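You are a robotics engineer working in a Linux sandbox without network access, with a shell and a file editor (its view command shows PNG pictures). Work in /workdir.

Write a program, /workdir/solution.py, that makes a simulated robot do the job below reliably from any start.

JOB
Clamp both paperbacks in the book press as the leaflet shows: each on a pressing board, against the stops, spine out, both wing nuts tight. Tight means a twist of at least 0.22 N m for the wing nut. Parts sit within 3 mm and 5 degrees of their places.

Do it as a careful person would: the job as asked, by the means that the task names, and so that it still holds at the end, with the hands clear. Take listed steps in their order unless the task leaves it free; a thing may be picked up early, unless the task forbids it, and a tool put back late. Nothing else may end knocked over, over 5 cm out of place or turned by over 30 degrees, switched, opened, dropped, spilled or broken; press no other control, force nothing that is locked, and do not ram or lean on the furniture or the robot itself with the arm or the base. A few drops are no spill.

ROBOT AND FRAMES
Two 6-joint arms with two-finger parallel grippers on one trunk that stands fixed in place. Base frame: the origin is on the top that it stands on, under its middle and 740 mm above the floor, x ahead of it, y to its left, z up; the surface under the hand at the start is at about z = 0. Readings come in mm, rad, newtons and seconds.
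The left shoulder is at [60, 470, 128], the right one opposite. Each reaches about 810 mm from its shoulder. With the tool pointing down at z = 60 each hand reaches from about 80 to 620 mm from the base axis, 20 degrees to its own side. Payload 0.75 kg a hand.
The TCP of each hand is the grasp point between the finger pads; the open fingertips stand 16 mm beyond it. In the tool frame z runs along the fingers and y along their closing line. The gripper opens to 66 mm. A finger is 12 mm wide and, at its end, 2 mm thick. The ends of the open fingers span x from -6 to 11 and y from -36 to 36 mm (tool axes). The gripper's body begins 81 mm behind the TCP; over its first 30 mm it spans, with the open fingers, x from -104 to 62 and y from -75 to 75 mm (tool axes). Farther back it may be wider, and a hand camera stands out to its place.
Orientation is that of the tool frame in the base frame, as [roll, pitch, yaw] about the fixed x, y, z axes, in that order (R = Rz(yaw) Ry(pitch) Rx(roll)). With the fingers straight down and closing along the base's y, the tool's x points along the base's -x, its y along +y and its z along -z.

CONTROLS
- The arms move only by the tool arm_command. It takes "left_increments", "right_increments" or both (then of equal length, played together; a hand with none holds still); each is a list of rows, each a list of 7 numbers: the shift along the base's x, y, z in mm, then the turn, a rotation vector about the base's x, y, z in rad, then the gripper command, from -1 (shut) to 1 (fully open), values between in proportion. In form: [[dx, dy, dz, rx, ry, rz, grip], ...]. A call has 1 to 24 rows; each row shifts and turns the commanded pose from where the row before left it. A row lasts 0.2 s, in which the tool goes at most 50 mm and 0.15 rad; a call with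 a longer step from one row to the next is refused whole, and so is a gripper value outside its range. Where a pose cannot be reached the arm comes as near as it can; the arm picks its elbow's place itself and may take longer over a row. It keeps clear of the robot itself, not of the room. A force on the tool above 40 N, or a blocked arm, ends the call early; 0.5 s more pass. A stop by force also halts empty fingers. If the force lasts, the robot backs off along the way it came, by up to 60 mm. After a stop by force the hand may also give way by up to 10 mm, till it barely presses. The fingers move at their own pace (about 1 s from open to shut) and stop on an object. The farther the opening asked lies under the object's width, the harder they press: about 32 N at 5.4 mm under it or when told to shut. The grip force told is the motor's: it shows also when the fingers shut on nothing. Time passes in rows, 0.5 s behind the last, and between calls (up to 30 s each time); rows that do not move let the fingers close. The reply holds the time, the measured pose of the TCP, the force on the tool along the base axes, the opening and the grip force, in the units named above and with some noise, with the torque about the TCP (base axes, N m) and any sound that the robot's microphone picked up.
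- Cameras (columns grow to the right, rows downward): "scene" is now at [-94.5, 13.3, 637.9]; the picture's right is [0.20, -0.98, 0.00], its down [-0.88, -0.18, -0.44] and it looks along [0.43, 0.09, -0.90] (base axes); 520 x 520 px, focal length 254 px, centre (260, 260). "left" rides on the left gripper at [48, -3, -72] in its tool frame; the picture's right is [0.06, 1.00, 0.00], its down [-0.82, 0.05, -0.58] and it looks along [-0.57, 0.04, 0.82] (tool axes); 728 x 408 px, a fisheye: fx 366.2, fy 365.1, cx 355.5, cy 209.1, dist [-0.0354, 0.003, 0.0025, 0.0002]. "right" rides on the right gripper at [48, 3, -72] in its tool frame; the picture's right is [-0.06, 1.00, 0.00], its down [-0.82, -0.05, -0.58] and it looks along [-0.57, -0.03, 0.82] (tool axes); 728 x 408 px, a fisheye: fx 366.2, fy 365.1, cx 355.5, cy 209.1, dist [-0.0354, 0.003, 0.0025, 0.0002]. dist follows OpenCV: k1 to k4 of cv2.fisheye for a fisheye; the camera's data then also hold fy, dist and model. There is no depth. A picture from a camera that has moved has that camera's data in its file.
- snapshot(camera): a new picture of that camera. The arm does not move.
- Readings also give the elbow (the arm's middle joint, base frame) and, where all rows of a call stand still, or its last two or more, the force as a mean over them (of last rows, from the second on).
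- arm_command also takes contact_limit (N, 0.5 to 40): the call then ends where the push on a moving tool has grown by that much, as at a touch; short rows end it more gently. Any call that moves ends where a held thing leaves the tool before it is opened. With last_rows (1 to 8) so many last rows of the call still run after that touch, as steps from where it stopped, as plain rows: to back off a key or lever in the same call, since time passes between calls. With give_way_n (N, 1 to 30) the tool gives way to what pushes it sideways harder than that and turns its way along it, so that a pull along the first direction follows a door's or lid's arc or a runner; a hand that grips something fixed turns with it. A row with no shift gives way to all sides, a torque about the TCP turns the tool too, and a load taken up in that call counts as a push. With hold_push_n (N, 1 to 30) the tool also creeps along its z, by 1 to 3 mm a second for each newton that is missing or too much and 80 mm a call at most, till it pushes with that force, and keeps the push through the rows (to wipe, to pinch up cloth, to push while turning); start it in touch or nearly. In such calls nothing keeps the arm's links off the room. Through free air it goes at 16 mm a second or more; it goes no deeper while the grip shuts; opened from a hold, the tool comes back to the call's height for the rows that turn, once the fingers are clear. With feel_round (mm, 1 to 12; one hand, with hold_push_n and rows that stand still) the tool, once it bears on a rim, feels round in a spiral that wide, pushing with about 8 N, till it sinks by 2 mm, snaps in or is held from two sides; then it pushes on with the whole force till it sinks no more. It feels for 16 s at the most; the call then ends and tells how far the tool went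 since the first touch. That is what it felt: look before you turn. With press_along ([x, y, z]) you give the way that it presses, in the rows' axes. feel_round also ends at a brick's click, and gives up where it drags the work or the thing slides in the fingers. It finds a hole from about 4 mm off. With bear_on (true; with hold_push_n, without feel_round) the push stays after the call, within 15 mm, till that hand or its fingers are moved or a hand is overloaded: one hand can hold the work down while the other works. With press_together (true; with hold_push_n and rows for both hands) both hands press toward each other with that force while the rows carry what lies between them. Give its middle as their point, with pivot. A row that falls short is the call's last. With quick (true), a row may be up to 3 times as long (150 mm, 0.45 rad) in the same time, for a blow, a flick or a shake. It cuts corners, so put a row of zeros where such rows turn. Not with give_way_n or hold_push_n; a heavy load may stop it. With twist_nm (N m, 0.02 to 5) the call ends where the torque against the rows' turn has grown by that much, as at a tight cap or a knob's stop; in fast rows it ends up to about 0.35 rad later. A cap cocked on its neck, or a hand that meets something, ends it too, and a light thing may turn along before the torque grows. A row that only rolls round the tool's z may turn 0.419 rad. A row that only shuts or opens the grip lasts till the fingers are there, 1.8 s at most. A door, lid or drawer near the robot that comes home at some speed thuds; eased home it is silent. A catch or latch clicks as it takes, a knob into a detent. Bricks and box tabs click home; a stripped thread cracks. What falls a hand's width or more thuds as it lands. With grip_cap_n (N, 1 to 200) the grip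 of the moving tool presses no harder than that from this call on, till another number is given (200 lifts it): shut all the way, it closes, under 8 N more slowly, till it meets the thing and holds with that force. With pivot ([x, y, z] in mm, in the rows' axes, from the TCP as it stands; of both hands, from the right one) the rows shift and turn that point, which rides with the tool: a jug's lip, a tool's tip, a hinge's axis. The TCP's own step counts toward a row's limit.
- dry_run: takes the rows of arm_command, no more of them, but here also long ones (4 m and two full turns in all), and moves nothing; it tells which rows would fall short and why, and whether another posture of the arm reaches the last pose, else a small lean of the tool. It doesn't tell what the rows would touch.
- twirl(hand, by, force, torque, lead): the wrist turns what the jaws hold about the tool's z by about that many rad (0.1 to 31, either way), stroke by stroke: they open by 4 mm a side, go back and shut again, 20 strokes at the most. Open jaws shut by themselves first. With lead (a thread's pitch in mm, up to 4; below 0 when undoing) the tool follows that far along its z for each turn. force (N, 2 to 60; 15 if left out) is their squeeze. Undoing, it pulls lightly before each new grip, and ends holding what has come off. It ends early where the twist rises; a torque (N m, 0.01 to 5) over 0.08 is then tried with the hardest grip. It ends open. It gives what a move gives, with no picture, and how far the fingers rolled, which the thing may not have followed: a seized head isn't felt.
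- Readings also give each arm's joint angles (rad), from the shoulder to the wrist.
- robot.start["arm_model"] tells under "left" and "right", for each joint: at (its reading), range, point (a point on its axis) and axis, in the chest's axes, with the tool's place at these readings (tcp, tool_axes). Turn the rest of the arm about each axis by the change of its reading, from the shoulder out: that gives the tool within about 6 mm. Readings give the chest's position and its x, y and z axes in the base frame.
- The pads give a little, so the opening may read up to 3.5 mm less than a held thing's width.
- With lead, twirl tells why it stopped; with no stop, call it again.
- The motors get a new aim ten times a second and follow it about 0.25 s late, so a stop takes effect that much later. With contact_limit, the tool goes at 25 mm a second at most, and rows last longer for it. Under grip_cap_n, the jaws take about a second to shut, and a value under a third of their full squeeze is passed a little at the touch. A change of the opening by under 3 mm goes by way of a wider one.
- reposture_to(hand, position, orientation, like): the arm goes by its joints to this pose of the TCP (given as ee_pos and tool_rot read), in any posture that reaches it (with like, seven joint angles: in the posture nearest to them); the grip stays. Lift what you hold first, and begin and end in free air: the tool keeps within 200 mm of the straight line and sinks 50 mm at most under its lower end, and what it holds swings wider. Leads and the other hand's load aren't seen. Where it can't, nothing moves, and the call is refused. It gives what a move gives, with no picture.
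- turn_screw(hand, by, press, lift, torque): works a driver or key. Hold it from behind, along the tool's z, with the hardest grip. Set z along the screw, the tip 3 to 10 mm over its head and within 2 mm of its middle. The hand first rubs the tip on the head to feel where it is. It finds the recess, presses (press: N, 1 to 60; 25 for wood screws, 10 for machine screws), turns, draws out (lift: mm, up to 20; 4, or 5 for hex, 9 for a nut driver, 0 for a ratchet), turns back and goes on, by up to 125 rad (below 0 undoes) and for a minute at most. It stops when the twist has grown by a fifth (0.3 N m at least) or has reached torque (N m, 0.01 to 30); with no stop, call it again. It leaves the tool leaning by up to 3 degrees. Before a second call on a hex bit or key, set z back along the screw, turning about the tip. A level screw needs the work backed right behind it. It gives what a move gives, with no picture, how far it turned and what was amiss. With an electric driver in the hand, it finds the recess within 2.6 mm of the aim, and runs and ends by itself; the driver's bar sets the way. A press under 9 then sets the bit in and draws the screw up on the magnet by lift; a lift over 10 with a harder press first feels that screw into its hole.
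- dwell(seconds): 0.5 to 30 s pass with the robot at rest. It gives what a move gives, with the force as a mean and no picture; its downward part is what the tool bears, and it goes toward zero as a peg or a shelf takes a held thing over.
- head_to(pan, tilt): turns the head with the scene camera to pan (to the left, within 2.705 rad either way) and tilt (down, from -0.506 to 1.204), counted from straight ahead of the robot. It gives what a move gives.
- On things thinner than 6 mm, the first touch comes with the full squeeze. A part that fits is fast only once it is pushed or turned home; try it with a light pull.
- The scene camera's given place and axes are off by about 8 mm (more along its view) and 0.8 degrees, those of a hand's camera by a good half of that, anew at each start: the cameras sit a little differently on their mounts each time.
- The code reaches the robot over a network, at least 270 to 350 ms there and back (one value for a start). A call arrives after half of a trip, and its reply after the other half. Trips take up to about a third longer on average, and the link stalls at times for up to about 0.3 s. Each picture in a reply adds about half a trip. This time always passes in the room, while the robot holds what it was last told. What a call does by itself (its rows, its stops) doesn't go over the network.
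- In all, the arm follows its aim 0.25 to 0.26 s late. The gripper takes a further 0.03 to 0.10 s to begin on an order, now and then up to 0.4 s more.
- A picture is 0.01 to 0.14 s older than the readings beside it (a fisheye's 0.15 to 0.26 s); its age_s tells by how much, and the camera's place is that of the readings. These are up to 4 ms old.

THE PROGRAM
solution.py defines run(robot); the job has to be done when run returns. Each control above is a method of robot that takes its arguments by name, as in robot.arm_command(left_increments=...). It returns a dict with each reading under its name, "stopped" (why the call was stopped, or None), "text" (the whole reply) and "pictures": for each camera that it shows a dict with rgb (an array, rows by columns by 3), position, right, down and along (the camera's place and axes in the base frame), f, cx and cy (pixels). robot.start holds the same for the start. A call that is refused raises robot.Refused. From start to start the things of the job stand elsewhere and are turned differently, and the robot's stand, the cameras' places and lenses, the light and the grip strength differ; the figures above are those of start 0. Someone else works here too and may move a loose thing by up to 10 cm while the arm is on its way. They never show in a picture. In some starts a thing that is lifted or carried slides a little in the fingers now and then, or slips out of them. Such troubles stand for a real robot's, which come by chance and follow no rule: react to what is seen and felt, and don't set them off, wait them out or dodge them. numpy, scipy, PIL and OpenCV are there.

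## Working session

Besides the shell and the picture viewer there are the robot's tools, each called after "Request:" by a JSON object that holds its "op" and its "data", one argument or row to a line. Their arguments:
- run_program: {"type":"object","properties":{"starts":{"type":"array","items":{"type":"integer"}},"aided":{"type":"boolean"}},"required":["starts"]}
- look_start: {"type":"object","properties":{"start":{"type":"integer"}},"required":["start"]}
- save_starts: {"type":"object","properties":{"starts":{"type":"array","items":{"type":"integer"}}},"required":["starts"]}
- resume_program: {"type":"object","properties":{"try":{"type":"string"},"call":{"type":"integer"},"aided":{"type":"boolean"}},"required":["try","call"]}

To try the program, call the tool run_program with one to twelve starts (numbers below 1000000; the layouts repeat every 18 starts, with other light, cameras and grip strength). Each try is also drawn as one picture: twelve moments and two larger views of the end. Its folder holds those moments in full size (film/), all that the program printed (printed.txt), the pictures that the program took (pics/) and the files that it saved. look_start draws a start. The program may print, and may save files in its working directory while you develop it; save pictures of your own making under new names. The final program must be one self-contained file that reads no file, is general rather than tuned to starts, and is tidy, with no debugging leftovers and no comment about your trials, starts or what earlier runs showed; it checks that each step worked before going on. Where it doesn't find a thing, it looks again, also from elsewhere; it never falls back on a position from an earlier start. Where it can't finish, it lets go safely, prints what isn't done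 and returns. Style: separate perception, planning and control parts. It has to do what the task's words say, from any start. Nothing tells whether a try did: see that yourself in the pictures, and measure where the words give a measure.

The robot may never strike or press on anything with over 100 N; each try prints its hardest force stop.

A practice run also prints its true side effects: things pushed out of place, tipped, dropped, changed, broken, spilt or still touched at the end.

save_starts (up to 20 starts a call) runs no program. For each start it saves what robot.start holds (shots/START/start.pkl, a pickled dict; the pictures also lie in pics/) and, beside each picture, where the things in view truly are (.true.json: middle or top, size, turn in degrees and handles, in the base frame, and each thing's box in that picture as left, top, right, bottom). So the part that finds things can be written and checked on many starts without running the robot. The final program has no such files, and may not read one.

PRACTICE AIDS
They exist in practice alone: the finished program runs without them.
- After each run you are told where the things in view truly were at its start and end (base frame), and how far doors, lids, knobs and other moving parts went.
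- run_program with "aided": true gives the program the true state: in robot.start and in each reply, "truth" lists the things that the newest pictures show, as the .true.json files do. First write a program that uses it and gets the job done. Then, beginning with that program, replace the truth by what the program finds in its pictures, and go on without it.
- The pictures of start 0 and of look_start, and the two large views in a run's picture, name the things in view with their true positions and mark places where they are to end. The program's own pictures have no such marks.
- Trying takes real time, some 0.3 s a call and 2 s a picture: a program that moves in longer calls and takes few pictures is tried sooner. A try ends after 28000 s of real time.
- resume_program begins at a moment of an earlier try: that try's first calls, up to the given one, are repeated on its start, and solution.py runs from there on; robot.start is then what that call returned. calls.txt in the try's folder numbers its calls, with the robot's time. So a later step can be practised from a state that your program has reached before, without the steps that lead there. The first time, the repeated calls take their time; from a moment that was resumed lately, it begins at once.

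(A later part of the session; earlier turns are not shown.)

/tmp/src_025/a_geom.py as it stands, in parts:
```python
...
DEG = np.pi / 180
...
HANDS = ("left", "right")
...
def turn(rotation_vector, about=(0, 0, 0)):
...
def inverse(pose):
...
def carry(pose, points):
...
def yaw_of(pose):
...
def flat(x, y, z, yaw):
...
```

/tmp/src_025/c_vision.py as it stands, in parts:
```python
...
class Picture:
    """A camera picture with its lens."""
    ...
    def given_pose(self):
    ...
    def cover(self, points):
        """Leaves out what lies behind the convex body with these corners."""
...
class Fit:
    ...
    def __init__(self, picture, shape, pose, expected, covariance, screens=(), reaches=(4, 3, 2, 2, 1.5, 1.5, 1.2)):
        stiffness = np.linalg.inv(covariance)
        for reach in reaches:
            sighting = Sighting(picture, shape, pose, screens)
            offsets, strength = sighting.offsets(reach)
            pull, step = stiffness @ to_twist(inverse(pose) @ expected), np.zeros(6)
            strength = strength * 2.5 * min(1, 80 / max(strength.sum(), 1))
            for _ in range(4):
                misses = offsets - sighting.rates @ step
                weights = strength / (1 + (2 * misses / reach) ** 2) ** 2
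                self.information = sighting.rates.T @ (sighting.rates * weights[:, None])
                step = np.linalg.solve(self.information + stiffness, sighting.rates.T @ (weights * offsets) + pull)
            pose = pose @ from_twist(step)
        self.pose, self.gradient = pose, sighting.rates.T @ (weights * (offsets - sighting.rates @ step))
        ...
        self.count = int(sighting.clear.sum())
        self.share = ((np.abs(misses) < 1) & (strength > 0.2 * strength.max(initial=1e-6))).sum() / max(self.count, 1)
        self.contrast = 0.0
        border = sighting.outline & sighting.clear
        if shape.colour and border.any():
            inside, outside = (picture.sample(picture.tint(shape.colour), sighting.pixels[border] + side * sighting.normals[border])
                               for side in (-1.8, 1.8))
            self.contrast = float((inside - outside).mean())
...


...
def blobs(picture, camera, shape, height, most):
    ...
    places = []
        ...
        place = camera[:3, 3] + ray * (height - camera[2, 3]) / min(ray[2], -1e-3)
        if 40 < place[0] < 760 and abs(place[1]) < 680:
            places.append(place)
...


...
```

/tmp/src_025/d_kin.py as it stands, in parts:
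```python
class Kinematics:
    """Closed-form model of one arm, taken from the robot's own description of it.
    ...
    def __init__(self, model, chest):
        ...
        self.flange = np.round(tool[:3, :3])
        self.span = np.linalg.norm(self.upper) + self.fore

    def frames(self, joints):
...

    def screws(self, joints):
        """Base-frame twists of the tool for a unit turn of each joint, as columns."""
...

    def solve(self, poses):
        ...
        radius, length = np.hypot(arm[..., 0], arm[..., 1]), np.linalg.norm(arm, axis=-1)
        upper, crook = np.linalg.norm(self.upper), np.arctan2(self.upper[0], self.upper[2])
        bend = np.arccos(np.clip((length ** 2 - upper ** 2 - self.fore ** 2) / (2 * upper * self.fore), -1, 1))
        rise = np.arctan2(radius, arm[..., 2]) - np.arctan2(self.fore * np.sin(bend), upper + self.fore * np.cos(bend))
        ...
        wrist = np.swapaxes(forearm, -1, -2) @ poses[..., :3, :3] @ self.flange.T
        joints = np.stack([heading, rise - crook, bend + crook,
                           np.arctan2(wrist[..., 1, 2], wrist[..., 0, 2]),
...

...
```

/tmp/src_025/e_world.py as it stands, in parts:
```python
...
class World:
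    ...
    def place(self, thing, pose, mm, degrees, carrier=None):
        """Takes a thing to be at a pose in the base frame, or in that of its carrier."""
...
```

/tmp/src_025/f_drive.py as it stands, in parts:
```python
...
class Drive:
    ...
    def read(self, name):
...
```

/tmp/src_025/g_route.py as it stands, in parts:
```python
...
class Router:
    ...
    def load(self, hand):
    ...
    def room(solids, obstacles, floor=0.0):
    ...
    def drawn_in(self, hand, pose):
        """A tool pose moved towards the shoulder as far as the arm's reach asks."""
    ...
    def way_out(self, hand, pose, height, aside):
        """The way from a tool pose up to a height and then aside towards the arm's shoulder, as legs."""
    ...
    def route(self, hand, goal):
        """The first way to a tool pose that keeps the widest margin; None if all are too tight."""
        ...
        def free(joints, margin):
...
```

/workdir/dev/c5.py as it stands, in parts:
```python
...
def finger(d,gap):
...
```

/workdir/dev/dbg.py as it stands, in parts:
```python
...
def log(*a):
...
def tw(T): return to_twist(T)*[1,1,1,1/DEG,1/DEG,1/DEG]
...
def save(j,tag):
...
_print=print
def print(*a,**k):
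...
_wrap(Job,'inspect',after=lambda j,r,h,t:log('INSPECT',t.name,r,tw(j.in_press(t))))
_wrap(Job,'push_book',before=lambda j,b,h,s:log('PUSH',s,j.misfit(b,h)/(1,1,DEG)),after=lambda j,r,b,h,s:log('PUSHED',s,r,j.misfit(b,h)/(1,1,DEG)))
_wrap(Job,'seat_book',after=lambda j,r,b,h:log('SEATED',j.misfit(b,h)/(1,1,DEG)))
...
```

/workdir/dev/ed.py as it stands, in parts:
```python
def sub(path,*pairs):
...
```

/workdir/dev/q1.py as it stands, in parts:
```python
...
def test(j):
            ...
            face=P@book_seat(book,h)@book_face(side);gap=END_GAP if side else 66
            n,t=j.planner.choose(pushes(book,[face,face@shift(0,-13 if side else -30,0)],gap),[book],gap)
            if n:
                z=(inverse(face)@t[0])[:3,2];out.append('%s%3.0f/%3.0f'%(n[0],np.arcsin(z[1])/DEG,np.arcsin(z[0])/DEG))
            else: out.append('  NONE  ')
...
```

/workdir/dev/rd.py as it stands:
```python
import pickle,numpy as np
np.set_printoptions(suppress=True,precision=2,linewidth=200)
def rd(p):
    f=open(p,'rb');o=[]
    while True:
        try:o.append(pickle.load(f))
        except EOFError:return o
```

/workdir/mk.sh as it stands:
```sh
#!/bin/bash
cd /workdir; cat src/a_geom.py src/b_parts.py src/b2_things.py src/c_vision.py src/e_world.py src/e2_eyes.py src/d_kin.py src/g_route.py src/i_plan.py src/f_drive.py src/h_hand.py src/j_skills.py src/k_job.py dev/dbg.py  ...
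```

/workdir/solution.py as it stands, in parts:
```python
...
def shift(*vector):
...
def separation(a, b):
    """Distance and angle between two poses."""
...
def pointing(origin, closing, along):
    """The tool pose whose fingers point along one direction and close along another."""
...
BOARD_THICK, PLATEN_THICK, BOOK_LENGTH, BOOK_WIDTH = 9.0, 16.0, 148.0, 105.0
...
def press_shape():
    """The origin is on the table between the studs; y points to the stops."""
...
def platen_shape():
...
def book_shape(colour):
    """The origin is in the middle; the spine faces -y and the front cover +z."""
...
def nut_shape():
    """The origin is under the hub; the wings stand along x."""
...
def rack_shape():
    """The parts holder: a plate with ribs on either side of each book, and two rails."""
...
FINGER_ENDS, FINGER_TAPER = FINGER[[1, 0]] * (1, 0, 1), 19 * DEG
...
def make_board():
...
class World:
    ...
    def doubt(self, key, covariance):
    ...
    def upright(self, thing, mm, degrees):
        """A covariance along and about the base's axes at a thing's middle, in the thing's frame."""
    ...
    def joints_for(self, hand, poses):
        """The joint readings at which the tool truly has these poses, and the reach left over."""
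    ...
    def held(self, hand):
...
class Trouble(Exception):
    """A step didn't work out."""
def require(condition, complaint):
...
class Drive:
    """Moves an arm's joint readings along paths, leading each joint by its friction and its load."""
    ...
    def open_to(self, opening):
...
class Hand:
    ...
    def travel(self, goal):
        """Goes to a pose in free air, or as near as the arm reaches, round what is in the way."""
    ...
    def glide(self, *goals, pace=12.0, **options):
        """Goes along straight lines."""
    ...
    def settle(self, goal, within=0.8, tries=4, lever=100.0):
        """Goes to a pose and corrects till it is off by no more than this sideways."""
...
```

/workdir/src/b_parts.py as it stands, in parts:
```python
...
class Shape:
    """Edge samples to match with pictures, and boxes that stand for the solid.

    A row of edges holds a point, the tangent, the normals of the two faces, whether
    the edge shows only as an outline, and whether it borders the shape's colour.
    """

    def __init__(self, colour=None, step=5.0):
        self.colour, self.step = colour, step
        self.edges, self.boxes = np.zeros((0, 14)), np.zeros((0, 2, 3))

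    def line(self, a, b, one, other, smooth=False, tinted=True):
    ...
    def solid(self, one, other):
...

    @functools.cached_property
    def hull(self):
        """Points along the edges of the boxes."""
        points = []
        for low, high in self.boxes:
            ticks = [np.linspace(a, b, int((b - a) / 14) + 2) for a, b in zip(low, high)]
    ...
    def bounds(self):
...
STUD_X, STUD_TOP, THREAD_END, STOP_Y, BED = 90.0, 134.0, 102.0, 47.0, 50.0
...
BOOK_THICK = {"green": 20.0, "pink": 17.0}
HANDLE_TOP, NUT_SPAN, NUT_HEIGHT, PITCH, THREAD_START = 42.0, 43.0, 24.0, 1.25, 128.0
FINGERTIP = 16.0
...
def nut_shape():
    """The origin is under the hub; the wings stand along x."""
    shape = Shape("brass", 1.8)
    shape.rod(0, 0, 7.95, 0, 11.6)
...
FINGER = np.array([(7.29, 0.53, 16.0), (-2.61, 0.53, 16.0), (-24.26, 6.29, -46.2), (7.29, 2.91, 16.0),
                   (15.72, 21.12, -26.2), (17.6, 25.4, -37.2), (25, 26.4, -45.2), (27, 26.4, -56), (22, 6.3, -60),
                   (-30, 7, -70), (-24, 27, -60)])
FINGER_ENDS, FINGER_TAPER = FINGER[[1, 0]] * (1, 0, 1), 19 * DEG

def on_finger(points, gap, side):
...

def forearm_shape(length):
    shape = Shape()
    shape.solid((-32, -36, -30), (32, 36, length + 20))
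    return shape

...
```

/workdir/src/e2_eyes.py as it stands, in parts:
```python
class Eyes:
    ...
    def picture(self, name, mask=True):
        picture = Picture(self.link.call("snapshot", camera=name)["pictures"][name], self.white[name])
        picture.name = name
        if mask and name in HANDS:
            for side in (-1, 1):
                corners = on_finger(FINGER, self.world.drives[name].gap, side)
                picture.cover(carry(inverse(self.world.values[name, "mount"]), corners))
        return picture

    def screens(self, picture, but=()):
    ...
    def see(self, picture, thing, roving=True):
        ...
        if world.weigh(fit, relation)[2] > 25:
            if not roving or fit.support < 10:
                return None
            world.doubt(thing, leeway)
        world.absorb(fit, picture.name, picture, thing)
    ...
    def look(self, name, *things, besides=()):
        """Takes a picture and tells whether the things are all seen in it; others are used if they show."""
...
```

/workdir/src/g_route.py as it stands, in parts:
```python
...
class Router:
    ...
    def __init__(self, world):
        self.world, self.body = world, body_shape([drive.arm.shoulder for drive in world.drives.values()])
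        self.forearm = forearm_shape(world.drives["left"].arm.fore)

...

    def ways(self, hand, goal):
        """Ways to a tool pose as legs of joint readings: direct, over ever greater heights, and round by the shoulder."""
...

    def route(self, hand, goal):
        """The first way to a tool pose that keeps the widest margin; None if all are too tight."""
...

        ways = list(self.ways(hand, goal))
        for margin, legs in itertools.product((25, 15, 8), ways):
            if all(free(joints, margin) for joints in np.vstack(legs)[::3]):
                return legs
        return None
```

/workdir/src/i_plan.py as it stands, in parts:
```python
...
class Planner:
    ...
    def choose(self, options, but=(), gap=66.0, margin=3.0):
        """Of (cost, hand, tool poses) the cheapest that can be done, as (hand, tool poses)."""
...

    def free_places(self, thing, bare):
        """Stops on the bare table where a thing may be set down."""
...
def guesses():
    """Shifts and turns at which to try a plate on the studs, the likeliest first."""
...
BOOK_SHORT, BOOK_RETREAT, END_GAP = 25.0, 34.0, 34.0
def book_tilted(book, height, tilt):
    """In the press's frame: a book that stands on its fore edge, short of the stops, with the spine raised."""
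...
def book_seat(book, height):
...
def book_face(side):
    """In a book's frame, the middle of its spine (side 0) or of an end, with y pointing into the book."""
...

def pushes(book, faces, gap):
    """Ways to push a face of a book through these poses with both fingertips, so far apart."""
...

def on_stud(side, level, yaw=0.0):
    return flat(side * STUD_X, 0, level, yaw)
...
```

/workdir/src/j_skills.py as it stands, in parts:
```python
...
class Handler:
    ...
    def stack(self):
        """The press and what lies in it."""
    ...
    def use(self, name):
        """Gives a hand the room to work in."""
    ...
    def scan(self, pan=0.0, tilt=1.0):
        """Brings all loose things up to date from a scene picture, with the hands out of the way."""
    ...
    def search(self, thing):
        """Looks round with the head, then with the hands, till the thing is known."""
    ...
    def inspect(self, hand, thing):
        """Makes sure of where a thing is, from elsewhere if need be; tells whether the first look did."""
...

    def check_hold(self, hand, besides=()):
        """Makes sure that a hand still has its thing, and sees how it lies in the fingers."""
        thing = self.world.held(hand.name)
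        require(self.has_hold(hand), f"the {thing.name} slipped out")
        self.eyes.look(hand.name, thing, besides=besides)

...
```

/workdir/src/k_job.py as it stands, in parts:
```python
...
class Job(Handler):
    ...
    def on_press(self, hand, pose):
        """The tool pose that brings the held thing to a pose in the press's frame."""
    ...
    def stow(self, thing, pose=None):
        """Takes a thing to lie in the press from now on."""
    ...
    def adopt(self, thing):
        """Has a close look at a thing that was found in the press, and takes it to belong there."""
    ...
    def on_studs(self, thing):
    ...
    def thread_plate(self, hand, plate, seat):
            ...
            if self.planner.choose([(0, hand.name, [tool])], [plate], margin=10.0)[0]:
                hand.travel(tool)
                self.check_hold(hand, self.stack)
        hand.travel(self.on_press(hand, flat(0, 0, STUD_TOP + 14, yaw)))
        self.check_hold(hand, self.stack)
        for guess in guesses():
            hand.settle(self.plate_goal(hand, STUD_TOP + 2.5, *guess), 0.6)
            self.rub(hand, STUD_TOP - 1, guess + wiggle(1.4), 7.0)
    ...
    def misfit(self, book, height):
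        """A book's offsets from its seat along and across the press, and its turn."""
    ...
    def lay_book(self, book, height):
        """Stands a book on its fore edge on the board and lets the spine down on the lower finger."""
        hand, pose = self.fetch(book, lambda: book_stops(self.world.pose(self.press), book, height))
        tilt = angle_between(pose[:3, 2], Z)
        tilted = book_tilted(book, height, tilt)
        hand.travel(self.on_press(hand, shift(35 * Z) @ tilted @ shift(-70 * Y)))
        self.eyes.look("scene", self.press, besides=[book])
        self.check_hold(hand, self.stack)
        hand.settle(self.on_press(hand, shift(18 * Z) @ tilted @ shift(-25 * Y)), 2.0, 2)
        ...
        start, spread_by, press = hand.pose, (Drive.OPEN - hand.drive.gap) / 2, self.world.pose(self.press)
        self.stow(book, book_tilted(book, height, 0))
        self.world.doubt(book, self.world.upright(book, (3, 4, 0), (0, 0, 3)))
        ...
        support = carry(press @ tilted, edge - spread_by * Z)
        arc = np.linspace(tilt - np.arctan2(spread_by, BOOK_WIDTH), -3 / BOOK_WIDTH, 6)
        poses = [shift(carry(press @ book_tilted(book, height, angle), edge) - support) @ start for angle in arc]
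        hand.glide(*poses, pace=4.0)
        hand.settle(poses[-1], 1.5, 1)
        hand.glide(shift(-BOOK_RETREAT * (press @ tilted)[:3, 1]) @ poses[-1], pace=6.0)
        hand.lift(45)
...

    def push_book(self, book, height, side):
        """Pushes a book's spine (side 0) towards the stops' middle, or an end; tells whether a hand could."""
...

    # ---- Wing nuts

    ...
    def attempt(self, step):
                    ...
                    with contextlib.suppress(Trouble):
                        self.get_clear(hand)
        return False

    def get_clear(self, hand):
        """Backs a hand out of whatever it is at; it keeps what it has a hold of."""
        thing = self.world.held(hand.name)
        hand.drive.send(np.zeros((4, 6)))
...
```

```bash
cd /workdir && awk '/^\[798\]/,0' runs/027_start47/log.txt | sed -E 's/ +/ /g' | grep -E "SCAN|EXAMINE|PRINT" | cut -c1-170 | head -16; ls runs/027_start47/pics | grep scene.png | tail -16 | tr '\n' ' '
```

```text
[798] PRINT Trouble: the left hand was stopped in row 9 (left hand): the held thing left the tool; the commanded pose is now the measured one.
[808] SCAN [('parts', [355, -153, 15], -90), ('leafl', [634, 164, 133], -90), ('press', [323, 96, 67], 175), ('wing ', [48, -167, 9], -11)]
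[811] EXAMINE [('wing ', [232, 103, 134], -178, np.float64(1.0))]
[814] SCAN [('parts', [355, -153, 15], -90), ('leafl', [634, 164, 133], -90), ('press', [323, 96, 67], 175), ('wing ', [50, -168, 5], -12)]
[816] EXAMINE [('wing ', [233, 103, 134], -178, np.float64(1.0))]
[819] SCAN [('parts', [355, -153, 15], -90), ('leafl', [634, 156, 133], -85), ('press', [323, 96, 67], 175), ('wing ', [51, -167, 8], -24)]
[821] EXAMINE [('wing ', [233, 103, 134], -178, np.float64(1.0))]
[824] SCAN [('parts', [355, -154, 15], -90), ('leafl', [642, 164, 133], -85), ('press', [323, 95, 67], 175), ('wing ', [50, -166, 7], -17)]
[826] EXAMINE [('wing ', [233, 103, 134], -178, np.float64(1.0))]
[830] EXAMINE [('wing ', [233, 103, 134], -178, np.float64(1.0))]
[833] EXAMINE [('wing ', [233, 103, 134], -178, np.float64(1.0))]
[836] EXAMINE [('wing ', [233, 103, 134], -178, np.float64(1.0))]
[839] EXAMINE [('wing ', [233, 103, 134], -178, np.float64(1.0))]
[842] EXAMINE [('wing ', [233, 103, 134], -178, np.float64(1.0))]
[844] EXAMINE [('wing ', [233, 103, 134], -178, np.float64(1.0))]
[847] EXAMINE [('wing ', [233, 103, 134], -178, np.float64(1.0))]
683_scene.png 708_scene.png 713_scene.png 726_scene.png 738_scene.png 743_scene.png 748_scene.png 753_scene.png 805_scene.png 810_scene.png 815_scene.png 820_scene.png 862_scene.png 868_scene.png 873_scene.png 878_scene.png 
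```

```bash
cd /workdir && cp -r src /tmp/src_027 && cat > /tmp/e1.py <<'E'
exec(open('/workdir/dev/ed.py').read())
# nuts: only the outline tells
sub('src/b_parts.py',
'''    the edge shows only as an outline, and whether it borders the shape's colour.
    """

    def __init__(self, colour=None, step=5.0):
        self.colour, self.step = colour, step
''','''    the edge shows only as an outline, and whether it borders the shape's colour.
    Of a glossy shape only the outline is sure to show.
    """

    def __init__(self, colour=None, step=5.0, glossy=False):
        self.colour, self.step, self.glossy = colour, step, glossy
''',
'Shape("brass", 1.8)','Shape("brass", 1.8, glossy=True)',
'HANDLE_TOP, NUT_SPAN, NUT_HEIGHT, PITCH, THREAD_START = 42.0, 43.0, 24.0, 1.25, 128.0','HANDLE_TOP, NUT_SPAN, PITCH, THREAD_START = 42.0, 43.0, 1.25, 128.0',
'FINGER_ENDS, FINGER_TAPER = FINGER[[1, 0]] * (1, 0, 1), 19 * DEG','FINGER_ENDS, FINGER_TAPERS = FINGER[[1, 0]] * (1, 0, 1), (19 * DEG, 11 * DEG)',
'''def forearm_shape(length):
    shape = Shape()
    shape.solid((-32, -36, -30), (32, 36, length + 20))
''','''@functools.cache
def limb_shape(length, half_width=36.0):
    shape = Shape()
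    shape.solid((4 - half_width, -half_width, -30), (half_width - 4, half_width, length + 20))
''')
sub('src/c_vision.py',
'''        self.share = ((np.abs(misses) < 1) & (strength > 0.2 * strength.max(initial=1e-6))).sum() / max(self.count, 1)
        self.contrast = 0.0
        border = sighting.outline & sighting.clear
''','''        border = sighting.outline & sighting.clear
        telling, hits = border if shape.glossy else sighting.clear, (np.abs(misses) < 1) & (strength > 0.2 * strength.max(initial=1e-6))
        self.share, self.contrast = hits[telling].sum() / max(telling.sum(), 1), 0.0
''',
'''        if 40 < place[0] < 760 and abs(place[1]) < 680:''','''        if -60 < place[0] < 760 and abs(place[1]) < 680 and np.hypot(*place[:2]) > 50:''')
sub('src/d_kin.py',
'''        self.span = np.linalg.norm(self.upper) + self.fore
''','''        self.span, self.crook = np.linalg.norm(self.upper) + self.fore, np.arctan2(self.upper[0], self.upper[2])
''',
'''        upper, crook = np.linalg.norm(self.upper), np.arctan2(self.upper[0], self.upper[2])
''','''        upper = np.linalg.norm(self.upper)
''','rise - crook, bend + crook,','rise - self.crook, bend + self.crook,',
'''    def screws(self, joints):''','''    def links(self, joints, half_width):
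        """The solids of the upper arm, the forearm and the wrist."""
        frames = self.frames(joints)
        poses, lengths = (frames[1] @ turn(self.crook * Y), frames[2], frames[4]), (self.span - self.fore, self.fore, self.hand - 140)
        return [(limb_shape(length, half_width), pose) for length, pose in zip(lengths, poses)]

    def screws(self, joints):''')
sub('src/g_route.py','forearm_shape(world','limb_shape(world')
sub('src/e2_eyes.py',
'''        picture.name = name
        if mask and name in HANDS:
            for side in (-1, 1):
                corners = on_finger(FINGER, self.world.drives[name].gap, side)
                picture.cover(carry(inverse(self.world.values[name, "mount"]), corners))
        return picture
''','''        picture.name, world = name, self.world
        if name == "scene":
            camera = inverse(world.camera(name, picture))
            for hand, drive in world.drives.items():
                for shape, pose in drive.arm.links(drive.joints + world.values[hand, "offsets"], 44.0):
                    picture.cover(carry(camera @ pose, list(itertools.product(*shape.bounds.T))))
        elif mask:
            for side in (-1, 1):
                picture.cover(carry(inverse(world.values[name, "mount"]), on_finger(FINGER, world.drives[name].gap, side)))
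        return picture
''',
'''            if not roving or fit.support < 10:
                return None
''','''            if not roving or fit.support < 10 or fit.share < (0.6 if thing in world.carrier else 0.78):
                return None
''')
E
python /tmp/e1.py && ./mk.sh && cat > /tmp/t1.py <<'E'
import sys;__name__='x'
exec(open('/workdir/dev/rematch.py').read())
run='027_start49';R='/workdir/runs/'+run
P=[f for f in sorted(glob.glob(R+'/pics/*.png'),key=lambda f:int(os.path.basename(f).split('_')[0])) if not os.path.basename(f).startswith('000')]
D=rd(R+'/drive.pkl');M=[m for m in rd(R+'/matches.pkl') if m['name']=='scene' and m['what']=='press']
st=pickle.load(open('/workdir/shots/13/start.pkl','rb'));sv=pickle.load(open(R+'/step5.pkl','rb'));seen=set();ims=[]
for m in M:
    if m['k'] in seen: continue
    seen.add(m['k']);f=P[m['k']-1];d=json.load(open(f[:-4]+'.json'));d=d.get('camera',d) if isinstance(d.get('camera'),dict) else d;d['rgb']=np.array(Image.open(f).convert('RGB'));p=Picture(d,m['white'])
    cam=inverse(p.given_pose@sv['values']['scene'])
    for h in HANDS:
        q=[x for x in D if x['hand']==h and x['n']<m['n']][-1]['q'];arm=Kinematics(st['arm_model'][h],st['chest position'])
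        for shape,pose in arm.links(q+sv['values'][h,'offsets'],44.): p.cover(carry(cam@pose,list(itertools.product(*shape.bounds.T))))
    ims.append(np.uint8(d['rgb']*(0.55+0.45*p.clear[...,None])+(1-p.clear[...,None])*(60,0,0)));_print(m['n'],end=' ')
Image.fromarray(np.vstack([np.hstack(ims[:3]),np.hstack(ims[3:6])])).save('/tmp/v.png')
E
python /tmp/t1.py
```

```text
45 90 132 181 270 305 419 425 432 438 
```

View /tmp/v.png

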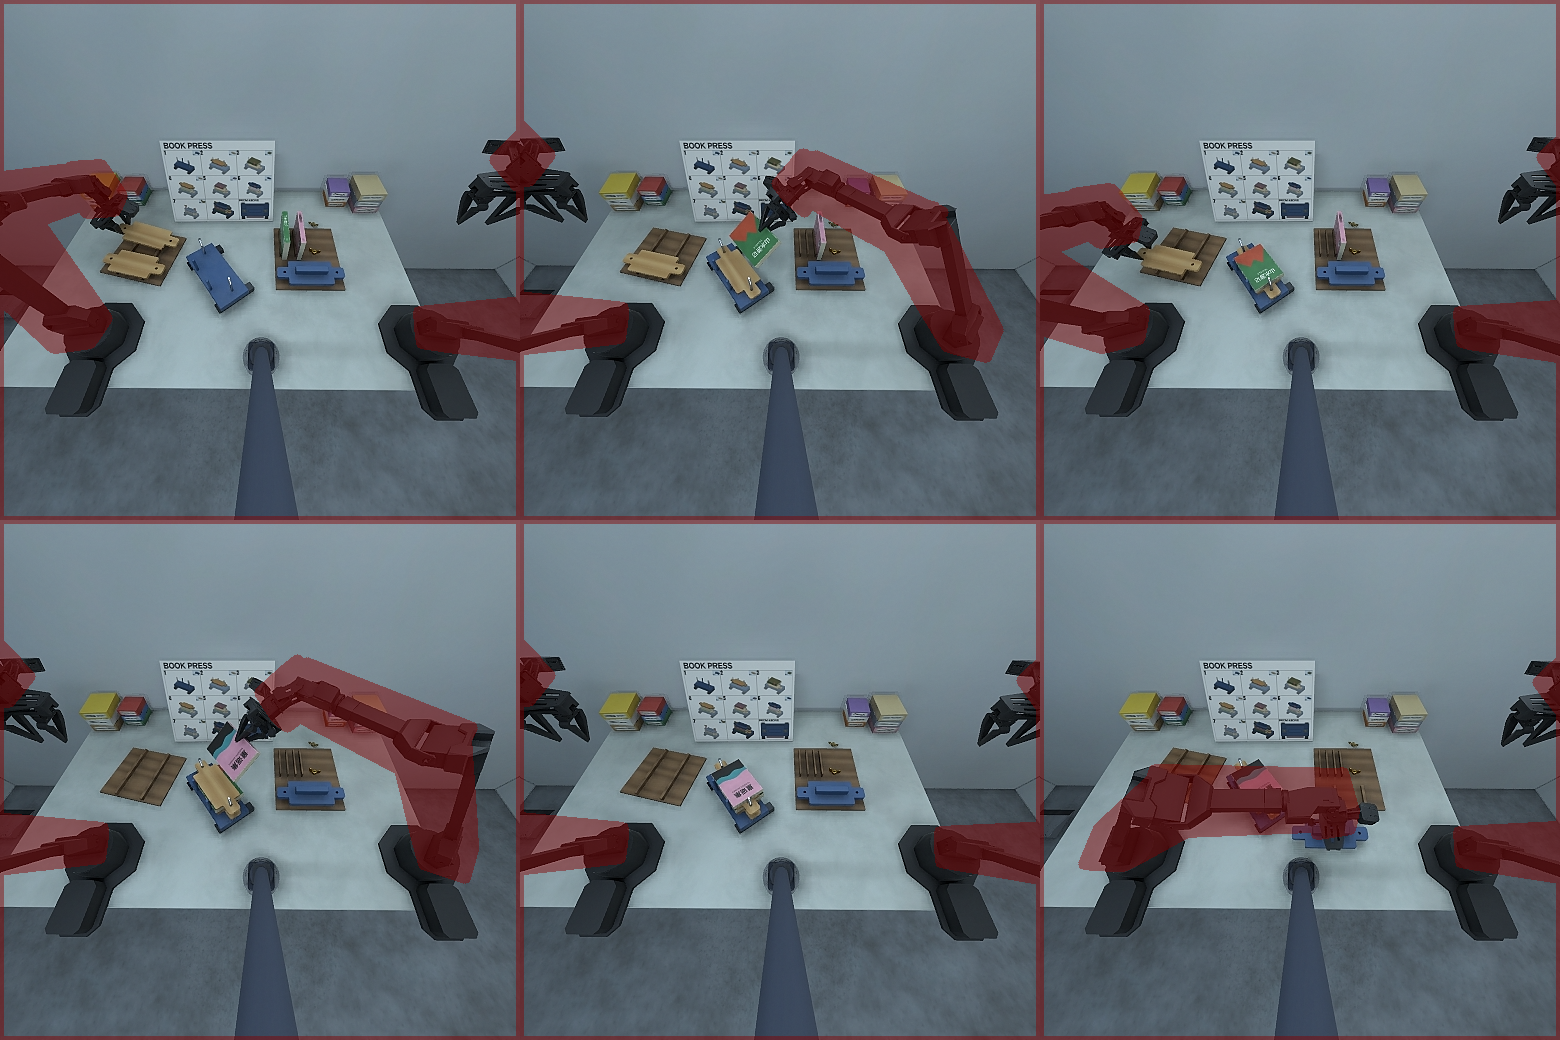

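```bash
cd /workdir && python - <<'E'
import re,glob,collections,numpy as np
for f in sorted(glob.glob('/workdir/runs/02[57]_*/log.txt')):
  D=collections.defaultdict(list);st=0
  for l in open(f):
    m=re.search(r'STEP (\d+)',l)
    if m: st=int(m[1])
    m=re.search(r'see \w+ (pressing board|platen) OK.*held \[(.*)\]',l)
    if m: D[st].append(np.array(m[2].split(),float))
  print(f.split('/')[-2],' | '.join('%d: n%2d pivot %3.0f..%3.0f'%(k,len(v),np.array(v)[:,4].min(),np.array(v)[:,4].max()) for k,v in D.items()))
E
awk '/STEP 5/,0' runs/027_start46/log.txt | sed -E 's/ +/ /g' | grep -E "PLAN|PRINT|hold|CLEAR" | cut -c1-170 | head -20
```

```text
025_start22 1: n27 pivot  -0.. 16
025_start23 1: n10 pivot -13.. -4
025_start24 1: n14 pivot   0..  1 | 3: n15 pivot   9.. 15 | 5: n 9 pivot  -0..  0
025_start26 1: n 8 pivot  -0..  0 | 3: n 8 pivot  -1.. -0 | 5: n11 pivot  -1..  0
025_start27 1: n12 pivot   1.. 18 | 3: n 9 pivot  -1..  0 | 5: n 6 pivot  -1..  0
025_start29 1: n19 pivot   0..  5 | 3: n 9 pivot   2..  4 | 5: n10 pivot  -0..  1
025_start30 1: n13 pivot  -1..  0 | 3: n12 pivot   0..  1 | 5: n 8 pivot  -0.. -0
025_start31 1: n12 pivot   0..  1 | 3: n 8 pivot  -0..  4 | 5: n10 pivot   1..  2
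025_start32 1: n14 pivot   0..  2 | 3: n11 pivot  -9..  1 | 5: n 7 pivot  -0..  1
025_start34 1: n10 pivot   9.. 17 | 3: n10 pivot  12.. 25 | 5: n10 pivot  -2..  0
025_start35 1: n 8 pivot  -1.. -0
025_start38 1: n11 pivot  -0..  1 | 3: n 9 pivot   0..  1 | 5: n11 pivot  -3.. -1
027_start36 1: n 8 pivot   6..  7 | 3: n11 pivot  11.. 16 | 5: n 8 pivot  -0..  1
027_start40 1: n12 pivot   0..  2 | 3: n11 pivot  -0..  1 | 5: n 9 pivot  -0..  0
027_start41 1: n10 pivot  -1..  0 | 3: n11 pivot   0..  3 | 5: n 7 pivot   1..  2
027_start42 1: n18 pivot  -7..  0 | 3: n 8 pivot  -0..  1 | 5: n 8 pivot  -3..  0
027_start43 1: n12 pivot  14.. 21 | 3: n12 pivot  11.. 22 | 5: n10 pivot  -0..  1
027_start44 1: n10 pivot  -0..  1 | 3: n10 pivot   0..  1 | 5: n10 pivot  -0..  1
027_start46 1: n11 pivot  -1.. -0 | 3: n10 pivot  -0..  1 | 5: n 8 pivot  -1..  0
027_start47 1: n10 pivot   2..  6 | 3: n 9 pivot  -0..  2 | 5: n 9 pivot  -0..  0
027_start49 1: n 9 pivot -16.. -2 | 3: n11 pivot   2.. 14 | 5: n19 pivot -50..  0
027_start50 1: n10 pivot   7.. 11 | 3: n 9 pivot  -0..  0 | 5: n10 pivot  -0..  1
027_start51 1: n12 pivot  -0..  2 | 3: n 8 pivot -12..  0 | 5: n 6 pivot  -0..  0
027_start53 1: n 8 pivot   0..  2 | 3: n10 pivot   3.. 14
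[252] PLAN platen places 0 0.0s None
[255] PLAN platen places 172 0.1s ('right', 'grasp', [3], 'via', array([ 100., -120., 0., 0., 0., 60.]))
[266] hold right at [ 264.8 -177.3 91. ] F [ 0.5 -0.8 -12.5] T [ 0.32 -0.17 -0.02] gap 21.6 33.1
[269] hold right at [ 101.6 -118.2 81.9] F [0.9 2. 5.2] T [-0.34 0.01 0.03] gap 21.6 32.8
[274] PLAN platen places 0 0.0s ('left', 'grasp', [5], 'final', array([ 249.3, 80.3, 110.9, -0.3, -0.3, -179.8]))
[288] hold left at [ 99.5 -116.1 59.3] F [ 0.2 -0.7 -12. ] T [-0.41 -0.02 0.08] gap 21.5 33.2
[289] PRINT Trouble: the left hand has no free way.
[289] CLEAR left at [ 99.6 -116.1 59.3] F [ 0.2 -0.7 -12. ] T [-0.41 -0.02 0.08] gap 21.5 33.2
[292] hold left at [ 100. -117.4 88.3] F [ 0. 1.1 -11.5] T [-0.44 0.01 0.08] gap 21.5 32.8
[292] CLEAR right at [ 268.4 -500. 310.4] F [ 2.6 -1.5 0.6] T [-0.04 0.1 -0.03] gap 50.5 0.1
[293] PLAN platen places 0 0.0s ('left', 'grasp', [], 'final', array([ 250.1, 80.6, 110.7, -0.2, -0.2, -179.8]))
[294] PRINT Trouble: the left hand has no free way.
[294] CLEAR left at [ 100.1 -118. 90.2] F [ 0.3 -3.1 -9.4] T [-0.34 0.04 0.09] gap 21.5 32.5
[297] hold left at [ 98.4 -118.5 116.8] F [ -0.8 0.2 -11.7] T [-0.4 -0.06 0.07] gap 21.5 33.5
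[297] CLEAR right at [ 268.3 -499.6 310.7] F [ 1.8 -1.4 0.8] T [-0.06 0.01 -0.01] gap 50.5 0.1
[298] PLAN platen places 0 0.0s ('left', 'grasp', [], 'final', array([ 250.1, 80.6, 110.7, -0.2, -0.2, -179.8]))
[299] PRINT Trouble: the left hand has no free way.
[299] CLEAR left at [ 99.1 -119.1 119.5] F [ -0.2 1.3 -11. ] T [-0.38 0.05 0.04] gap 21.5 32.7
[302] hold left at [ 100.6 -119. 146. ] F [ -2.1 13.9 -10.8] T [-0.4 -0.14 0.07] gap 21.5 32.9
[302] CLEAR right at [ 268.3 -499.6 310.7] F [2.6 0.2 1.2] T [-0.01 0.01 0.01] gap 50.5 0.1
```

```bash
cd /workdir && sed -i 's/world.values\[hand, "offsets"\], 44.0)/world.values[hand, "offsets"], 38.0)/' src/e2_eyes.py && ./mk.sh && cat > dev/r1.py <<'E'
__name__='x'
exec(open('/workdir/dev/plan_test.py').read());exec(open('/workdir/dev/rd.py').read());exec(open('/workdir/dev/mock_extra.py').read())
def state_at(run,step,n):
    R='/workdir/runs/'+run
    class Rb: start={**pickle.load(open('/workdir/shots/%d/start.pkl'%(int(run.split('start')[1])%18),'rb')),**pickle.load(open(R+'/step%d.pkl'%step,'rb'))['readings']}
    j=load(Rb(),R+'/step%d.pkl'%step);D=rd(R+'/drive.pkl')
    for h,d in j.world.drives.items():
        q=[x for x in D if x['hand']==h and x['n']<=n][-1]['q'];j.link.readings[h+'_joint angles']=list(np.insert(q*d.arm.signs,2,0))
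    return j
E
cat > /tmp/t2.py <<'E'
exec(open('/workdir/dev/r1.py').read())
j=state_at('027_start46',5,288);w=j.world;j.link.readings['left_finger_gap']=21.5
w.place(j.platen,inverse(j.platen.grasps[5].pose),1,1,'left');h=j.hands['left']
yaw=np.pi*round(yaw_of(inverse(w.pose(j.press))@flat(0,0,0,np.pi))/np.pi)
_print(tw(w.pose(j.press)),tw(w.pose(j.platen)))
for aside in(-75,75,0):
    tool=j.on_press(h,flat(0,aside,STUD_TOP+25,yaw));_print(aside,j.planner.choose([(0,'left',[tool])],[j.platen],margin=10.)[0],bool(j.router.route('left',tool)))
E
python /tmp/t2.py | cut -c1-330
```

```text
[248.92  79.88  -0.03  -0.16   0.17   0.14] [  96.92 -114.68   24.78    2.71    0.43   60.4 ]
 start [ -82.91   42.     59.42  -11.69   64.97 -138.2 ] end [-76.43  24.78  63.3   22.3   86.29 103.85] [249.68   5.44 195.18]
   0 jump 0.04 0.04  -3:2flo -3:2flo -3:2flo -8:2pre -9:2pre -23:0pre -17:2mas -18:2mas -14:2mas -9:2gre -9:2gre -8:2pin 0:2pre 21:2pre . . . . . .
   260 jump 0.05 0.05  -3:2flo 19:2flo . . 22:0mas 18:0mas 14:0mas 10:0mas 7:0mas 4:0mas -1:0mas -1:0mas -2:2mas -9:2mas -9:2mas -11:2mas 0:2mas . . . . . . . . . . . . . .
   380 jump 0.04 0.04  -3:2flo 17:2flo 24:0mas 17:2pin 12:0mas 5:0mas 0:0mas -4:0mas -5:0mas -7:0mas -8:0mas -5:2mas -6:2mas -14:2mas -16:2mas -23:2mas -13:2mas -19:2mas -11:2mas 4:2mas 25:2mas . . . . . . . . . . . . . . . . . . . . . . .
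-75 left False
 start [ -82.91   42.     59.42  -11.69   64.97 -138.2 ] end [-70.    -3.61 102.49  22.31  74.   106.41] [249.3  155.44 194.76]
   0 jump 0.04 0.02  -3:2flo -3:2flo -3:2flo -8:2pre -9:2pre -23:0pre -17:2mas -12:2mas -8:2gre -8:2pin -6:2pre 25:2pre . . . . . . . .
   260 jump 0.05 0.02  -3:2flo 19:2flo . . 22:0mas 18:0mas 14:0mas 10:0mas 7:0mas 4:0mas -1:0mas -1:0mas -2:2mas -9:2mas -9:2mas -9:2mas 17:2mas . . . . . . . . . . . . . .
   380 jump 0.04 0.04  -3:2flo 17:2flo 24:0mas 17:2pin 12:0mas 5:0mas 0:0mas -4:0mas -5:0mas -7:0mas -8:0mas -5:2mas -6:2mas -14:2mas -16:2mas -23:2mas -13:2mas -19:2mas -11:2mas 4:2mas 25:2mas . . . . . . . . . . . . . . . . . . . . . .
75 left False
 start [ -82.91   42.     59.42  -11.69   64.97 -138.2 ] end [-73.77   9.68  85.79  22.4   78.45 103.92] [249.49  80.44 194.97]
   0 jump 0.04 0.03  -3:2flo -3:2flo -3:2flo -8:2pre -9:2pre -23:0pre -17:2mas -16:2mas -9:2gre -9:2pre -8:2pin -4:2pre 22:2pre . . . . . . .
   260 jump 0.05 0.03  -3:2flo 19:2flo . . 22:0mas 18:0mas 14:0mas 10:0mas 7:0mas 4:0mas -1:0mas -1:0mas -2:2mas -9:2mas -9:2mas -11:2mas 5:2mas . . . . . . . . . . . . . .
   380 jump 0.04 0.04  -3:2flo 17:2flo 24:0mas 17:2pin 12:0mas 5:0mas 0:0mas -4:0mas -5:0mas -7:0mas -8:0mas -5:2mas -6:2mas -14:2mas -16:2mas -23:2mas -13:2mas -19:2mas -11:2mas 4:2mas 25:2mas . . . . . . . . . . . . . . . . . . . . . .
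0 left False
```

```bash
cd /workdir && cat > /tmp/e2.py <<'E'
exec(open('/workdir/dev/ed.py').read())
between('src/g_route.py','    def ways(self, hand, goal):','    def route(self','''    def plain_corners(self, hand, start, end):
        """Joint readings to pass between two others: none, or the arm folded."""
        middle = (start + end) / 2
        return [[], [np.array([middle[0], -0.45, 1.75, 0, 1.75, middle[5]])]]

    def far_corners(self, hand, start, end):
        """Joint readings over the table to pass between two others, with the wrist rolled before or after."""
        side = np.sign(self.world.drives[hand].arm.shoulder[1])
        places = itertools.product((280, 420), side * np.array([-100, 120]), (240, 340))
        corners = [self.world.joints_for(hand, self.drawn_in(hand, pointing(place, Y, -Z)))[0] for place in places]
        return [[np.append(corner[:5], roll)] for corner in corners for roll in (start[5], end[5])]

    def ways(self, hand, goal, corners):
        """Ways to a tool pose as legs of joint readings: direct, over ever greater heights, and round by the shoulder."""
        arm, ways = self.world.drives[hand].arm, []
        for aside, height in itertools.product((0, 130), (0, 200, 260, 320, 380)):
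            out, back = (self.way_out(hand, pose, height, aside) for pose in (self.world.tool(hand), goal))
            for between in corners(hand, out[-1][-1], back[-1][-1]):
                marks = [out[-1][-1], *between, back[-1][-1]]
                across = [np.linspace(a, b, int(np.abs(a - b).max() / 0.03) + 2) for a, b in zip(marks, marks[1:])]
                legs = out + across + [leg[::-1] for leg in back[::-1]]
                ways.append([leg for leg in legs if np.ptp(leg, axis=0).max() > 1e-4] or legs[-1:])
        return [legs for legs in ways if all(np.abs(np.diff(leg, axis=0)).max() < 0.3 and arm.room(leg).min() > 0 for leg in legs)]

''')
sub('src/g_route.py','''        ways = list(self.ways(hand, goal))
        for margin, legs in itertools.product((25, 15, 8), ways):
            if all(free(joints, margin) for joints in np.vstack(legs)[::3]):
                return legs
''','''        for corners, margins in ((self.plain_corners, (25, 15)), (self.far_corners, (15,)), (self.plain_corners, (8,)), (self.far_corners, (8,))):
            for margin, legs in itertools.product(margins, self.ways(hand, goal, corners)):
                if all(free(joints, margin) for leg in legs for joints in leg[::3]):
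                    return legs
''')
# books
between('src/i_plan.py','def pushes(book','def on_stud(','''def pushes(book, gap):
    """Tool poses, in a face's frame, that meet a book with both fingertips so far apart; each with its cost."""
    options, thickness = [], np.ptp(book.shape.bounds[:, 2])
    for turned, lean, cant in itertools.product((0, 1), np.array([-30, -20, -10, 0, 10, 22, 35, 50, 60]) * DEG, (0, -7, 7)):
        tool = turn(cant / gap * Y) @ turn(lean * X) @ pointing(0 * Z, (2 * turned - 1) * X, -Z)
        bulge = (thickness / 2 + 2) * max(np.tan(FINGER_TAPERS[turned] - lean), 0)
        tool = shift((0, -bulge, -2 + abs(cant) / 4) - carry(tool, FINGER_ENDS[turned])) @ tool
        options.append((2 * abs(lean - 22 * DEG) + bulge / 4 + abs(cant) / 3 + turned, tool))
    return options


''')
sub('src/i_plan.py','''    def free_places(self, thing, bare):''','''    def pusher(self, book, face, way, gap):
        """The hand that can push a book's face so far up to this pose, and its pose in the face's frame."""
        options = [(cost, hand, [face @ tool, face @ shift(-(way + 14) * Y) @ tool]) for hand in HANDS for cost, tool in pushes(book, gap)]
        hand, tools = self.choose(options, [book], gap)
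        return hand, hand and inverse(face) @ tools[0]

    def free_places(self, thing, bare):''')
between('src/k_job.py','    def push_book(self','    # ---- Wing nuts','''    def push_book(self, book, height, side, beyond):
        """Pushes a book's spine (side 0) or an end to its seat and so far beyond; tells whether a hand could."""
        world, gap = self.world, END_GAP if side else Drive.OPEN

        def course():
            """Where the push leaves the book in the press, and how far before that the fingers may meet it."""
            (x, y, yaw), seat = self.misfit(book, height), book_seat(book, height)
            way = max(side * x if side else -y, 0) + gap / 2 * abs(yaw)
            return shift(y * Y if side else x * X) @ seat, way

        def goal(ahead, up=0.0):
            return world.pose(self.press) @ pushed @ book_face(side) @ shift(0, ahead, up) @ tool

        (pushed, way), tool = course(), np.eye(4)
        name, tool = self.planner.pusher(book, goal(0), way, gap)
        if not name:
            return False
        hand = self.use(name)
        hand.travel(goal(-way - 22, 75))
        hand.drive.open_to(Drive.OPEN)
        if not self.inspect(hand, book):
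            self.use(name).travel(goal(-way - 22, 75))
        pushed, way = course()
        hand.drive.open_to(gap)
        hand.glide(goal(-way - 14, 25), goal(-way - 12))
        hand.settle(goal(-way - 6), 1.2, 3)
        hand.glide(goal(beyond - 2), pace=2.0, touching=not side)
        hand.glide(goal(beyond), pace=1.5, touching=not side)
        hand.glide(goal(-12), goal(-22, 75))
        self.stow(book, pushed)
        world.doubt(book, world.upright(book, (3, 2, 0), (0, 0, 2)))
        hand.drive.open_to(Drive.OPEN)
        self.inspect(hand, book)
        return True

    def seat_book(self, book, height):
        """Lays a book on its board and brings it against the stops and to the middle."""
        if book in self.stack:
            self.adopt(book)
        else:
            self.lay_book(book, height)
        at_stops, beyond = np.inf, {-1: 0.0, 1: 0.0}
        for _ in range(8):
            x, y, yaw = self.misfit(book, height)
            side = np.sign(x)
            if y < max(at_stops - 1.5, -4.0) or abs(yaw) > 1.5 * DEG:
                require(self.push_book(book, height, 0, 2.0), f"no hand reaches the spine of the {book.name}")
                at_stops = self.misfit(book, height)[1]
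            elif abs(x) > 1.8 and self.push_book(book, height, side, beyond[side]):
                beyond[side] = np.clip(beyond[side] + 0.7 * side * self.misfit(book, height)[0], -3, 4)
            else:
                require(abs(x) < 3.3, f"no hand reaches the end of the {book.name}")
                return
        raise Trouble(f"the {book.name} doesn't come to its place")

''')
sub('src/k_job.py','''        """Stands a book on its fore edge on the board and lets the spine down on the lower finger."""
''','''        """Stands a book on its fore edge on the board and lets the spine down on the lower finger.

        If only one of its ends can be pushed later, it is laid a little towards that end.
        """
        seat = self.world.pose(self.press) @ book_seat(book, height)
        aside = sum(4.0 * side for side in (-1, 1) if self.planner.pusher(book, seat @ book_face(side), 6, END_GAP)[0])
''',
'''        tilted = book_tilted(book, height, tilt)
        hand.travel''','''        tilted, lying = (shift(aside * X) @ book_tilted(book, height, angle) for angle in (tilt, 0))
        hand.travel''',
'''        self.stow(book, book_tilted(book, height, 0))''','''        self.stow(book, lying)''',
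'''        arc = np.linspace(tilt - np.arctan2(spread_by, BOOK_WIDTH), -3 / BOOK_WIDTH, 6)
        poses = [shift(carry(press @ book_tilted(book, height, angle), edge) - support) @ start for angle in arc]
        hand.glide(*poses, pace=4.0)
        hand.settle(poses[-1], 1.5, 1)
''','''        arc = [*np.linspace(tilt - np.arctan2(spread_by, BOOK_WIDTH), 7 * DEG, 5), -3 / BOOK_WIDTH]
        poses = [shift(carry(press @ shift(aside * X) @ book_tilted(book, height, angle), edge) - support) @ start for angle in arc]
        hand.glide(*poses[:-1], pace=4.0)
        hand.settle(poses[-2], 1.5, 2)
        hand.glide(poses[-1], pace=4.0)
        hand.settle(poses[-1], 1.5, 1)
''',
'''                hand.travel(tool)
                self.check_hold(hand, self.stack)
''','''                hand.travel(tool)
                self.check_hold(hand, self.stack[1:], self.press)
''',
'''        for guess in guesses():
            hand.settle(self.plate_goal''','''        held = self.world.values[plate]
        for guess in guesses():
            require(separation(held, self.world.values[plate])[1] < 20 * DEG, f"the {plate.name} turns in the fingers")
            hand.settle(self.plate_goal''',
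'''                        self.get_clear(hand)
        return False
''','''                        self.get_clear(hand)
                if not any(self.on_studs(self.world.held(hand)) for hand in HANDS):
                    with contextlib.suppress(Trouble):
                        self.scan()
        return False
''')
sub('src/j_skills.py','''    def check_hold(self, hand, besides=()):
        """Makes sure that a hand still has its thing, and sees how it lies in the fingers."""''','''    def check_hold(self, hand, besides=(), *sought):
        """Makes sure that a hand still has its thing, and sees how it lies in the fingers."""''',
'self.eyes.look(hand.name, thing, besides=besides)','self.eyes.look(hand.name, thing, *sought, besides=besides)')
sub('src/e2_eyes.py','''            if not roving or fit.support < 10 or fit.share < (0.6 if thing in world.carrier else 0.78):
                return None
''','''            sure = fit.support >= 10 if thing in world.carrier else fit.share > 0.78 and fit.count > len(thing.shape.edges) / 7
            if not (roving and sure):
                return None
''')
sub('dev/dbg.py',"lambda j,b,h,s:log('PUSH',s,","lambda j,b,h,s,e:log('PUSH',s,'%.1f'%e,","lambda j,r,b,h,s:log('PUSHED'","lambda j,r,b,h,s,e:log('PUSHED'")
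sub('dev/q1.py',"n,t=j.planner.choose(pushes(book,[face,face@shift(0,-13 if side else -30,0)],gap),[book],gap)","n,t=j.planner.pusher(book,face,6 if side else 26,gap)","z=(inverse(face)@t[0])[:3,2];out.append('%s%3.0f/%3.0f'%(n[0],","z=t[:3,2];out.append('%s%3.0f/%3.0f'%(n[0]+' T'[int(t[0,1]>0)],")
E
python /tmp/e2.py && ./mk.sh && time python /tmp/t2.py | cut -c1-330; python dev/q1.py; python - <<'E'
exec(open('/workdir/solution.py').read().split('import time,pickle')[0])
print([(n,len(s.edges)) for n,s in dict(press=press_shape(),nut=nut_shape(),board=make_board().shape,platen=platen_shape(),book=book_shape('pink'),rack=rack_shape()).items()])
E
```

```text
[248.92  79.88  -0.03  -0.16   0.17   0.14] [  96.92 -114.68   24.78    2.71    0.43   60.4 ]
-75 left True
75 left True
0 left True
 0 l  22/ -0 | l  22/ -0 | l  22/ -0 | l  10/ -0 | l  22/ -0 | l  10/  0
 1 l  22/ -0 | r  22/  0 | l  10/  0 | l  10/  0 | r  22/  0 | l  10/  0
 2 l  22/ -0 | r  35/  0 | l  22/ -0 | l  10/ -0 | r  35/  0 | l  10/ -0
 3 l   0/  0 | l  22/  0 | l  22/  0 | l   0/  0 | l  22/  0 | l  10/ -0
 4 l  22/ -0 | l  22/ -0 | l  22/ -0 | l  10/  0 | l  22/ -0 | l  10/  0
 5 l -30/  0 | l  22/  0 | l  22/  0 | l -30/  0 | l  22/  0 | l  10/  0
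 6 l  22/ -0 | l  22/  0 | r  22/  0 | l  10/ -0 | l  22/  0 | r  10/ -0
 7 l  22/ -0 | r  22/ -0 | l   0/  0 | l  10/ -0 | r  22/ -0 | l   0/  0
 8 lT-10/  0 | l  22/ -0 | l  22/  0 | lT-20/  0 | l  22/ -0 | l  10/ -0
 9 l  22/ -0 | l  22/  0 | r  22/ -0 | l  10/  0 | l  22/  0 | r  10/  0
10 l  22/  0 | r  22/  0 | l  10/  0 | l  10/  0 | r  22/  0 | l  10/  0
11 l   0/  0 | l  22/  0 | l  22/ -0 | l   0/  0 | l  22/  0 | l  10/  0
12 l   0/  0 | l  22/ -0 | l  22/  0 | l   0/  0 | l  22/ -0 | l  10/ -0
13 l  22/  0 | lT 10/  0 | l  22/  0 | l  10/ -0 | lT 10/  0 | l  10/ -0
14 l  22/ -0 | l  22/ -0 | l  22/ -0 | l  10/ -0 | l  22/ -0 | l  10/  0
15 l  10/ -0 | r  22/ -0 | l  22/ -0 | l  10/ -0 | r  22/ -0 | l  10/ -0
16 l  22/ -0 | l  22/ -0 | r  22/ -0 | l  10/ -0 | l  22/ -0 | l   0/  0
17 l  22/ -0 | r  22/  0 | l -30/  0 | l  10/  0 | r  22/  0 | l -30/  0
[('press', 1888), ('nut', 356), ('board', 424), ('platen', 528), ('book', 216), ('rack', 784)]
real	0m4.884s
user	0m5.019s
sys	0m0.068s
```

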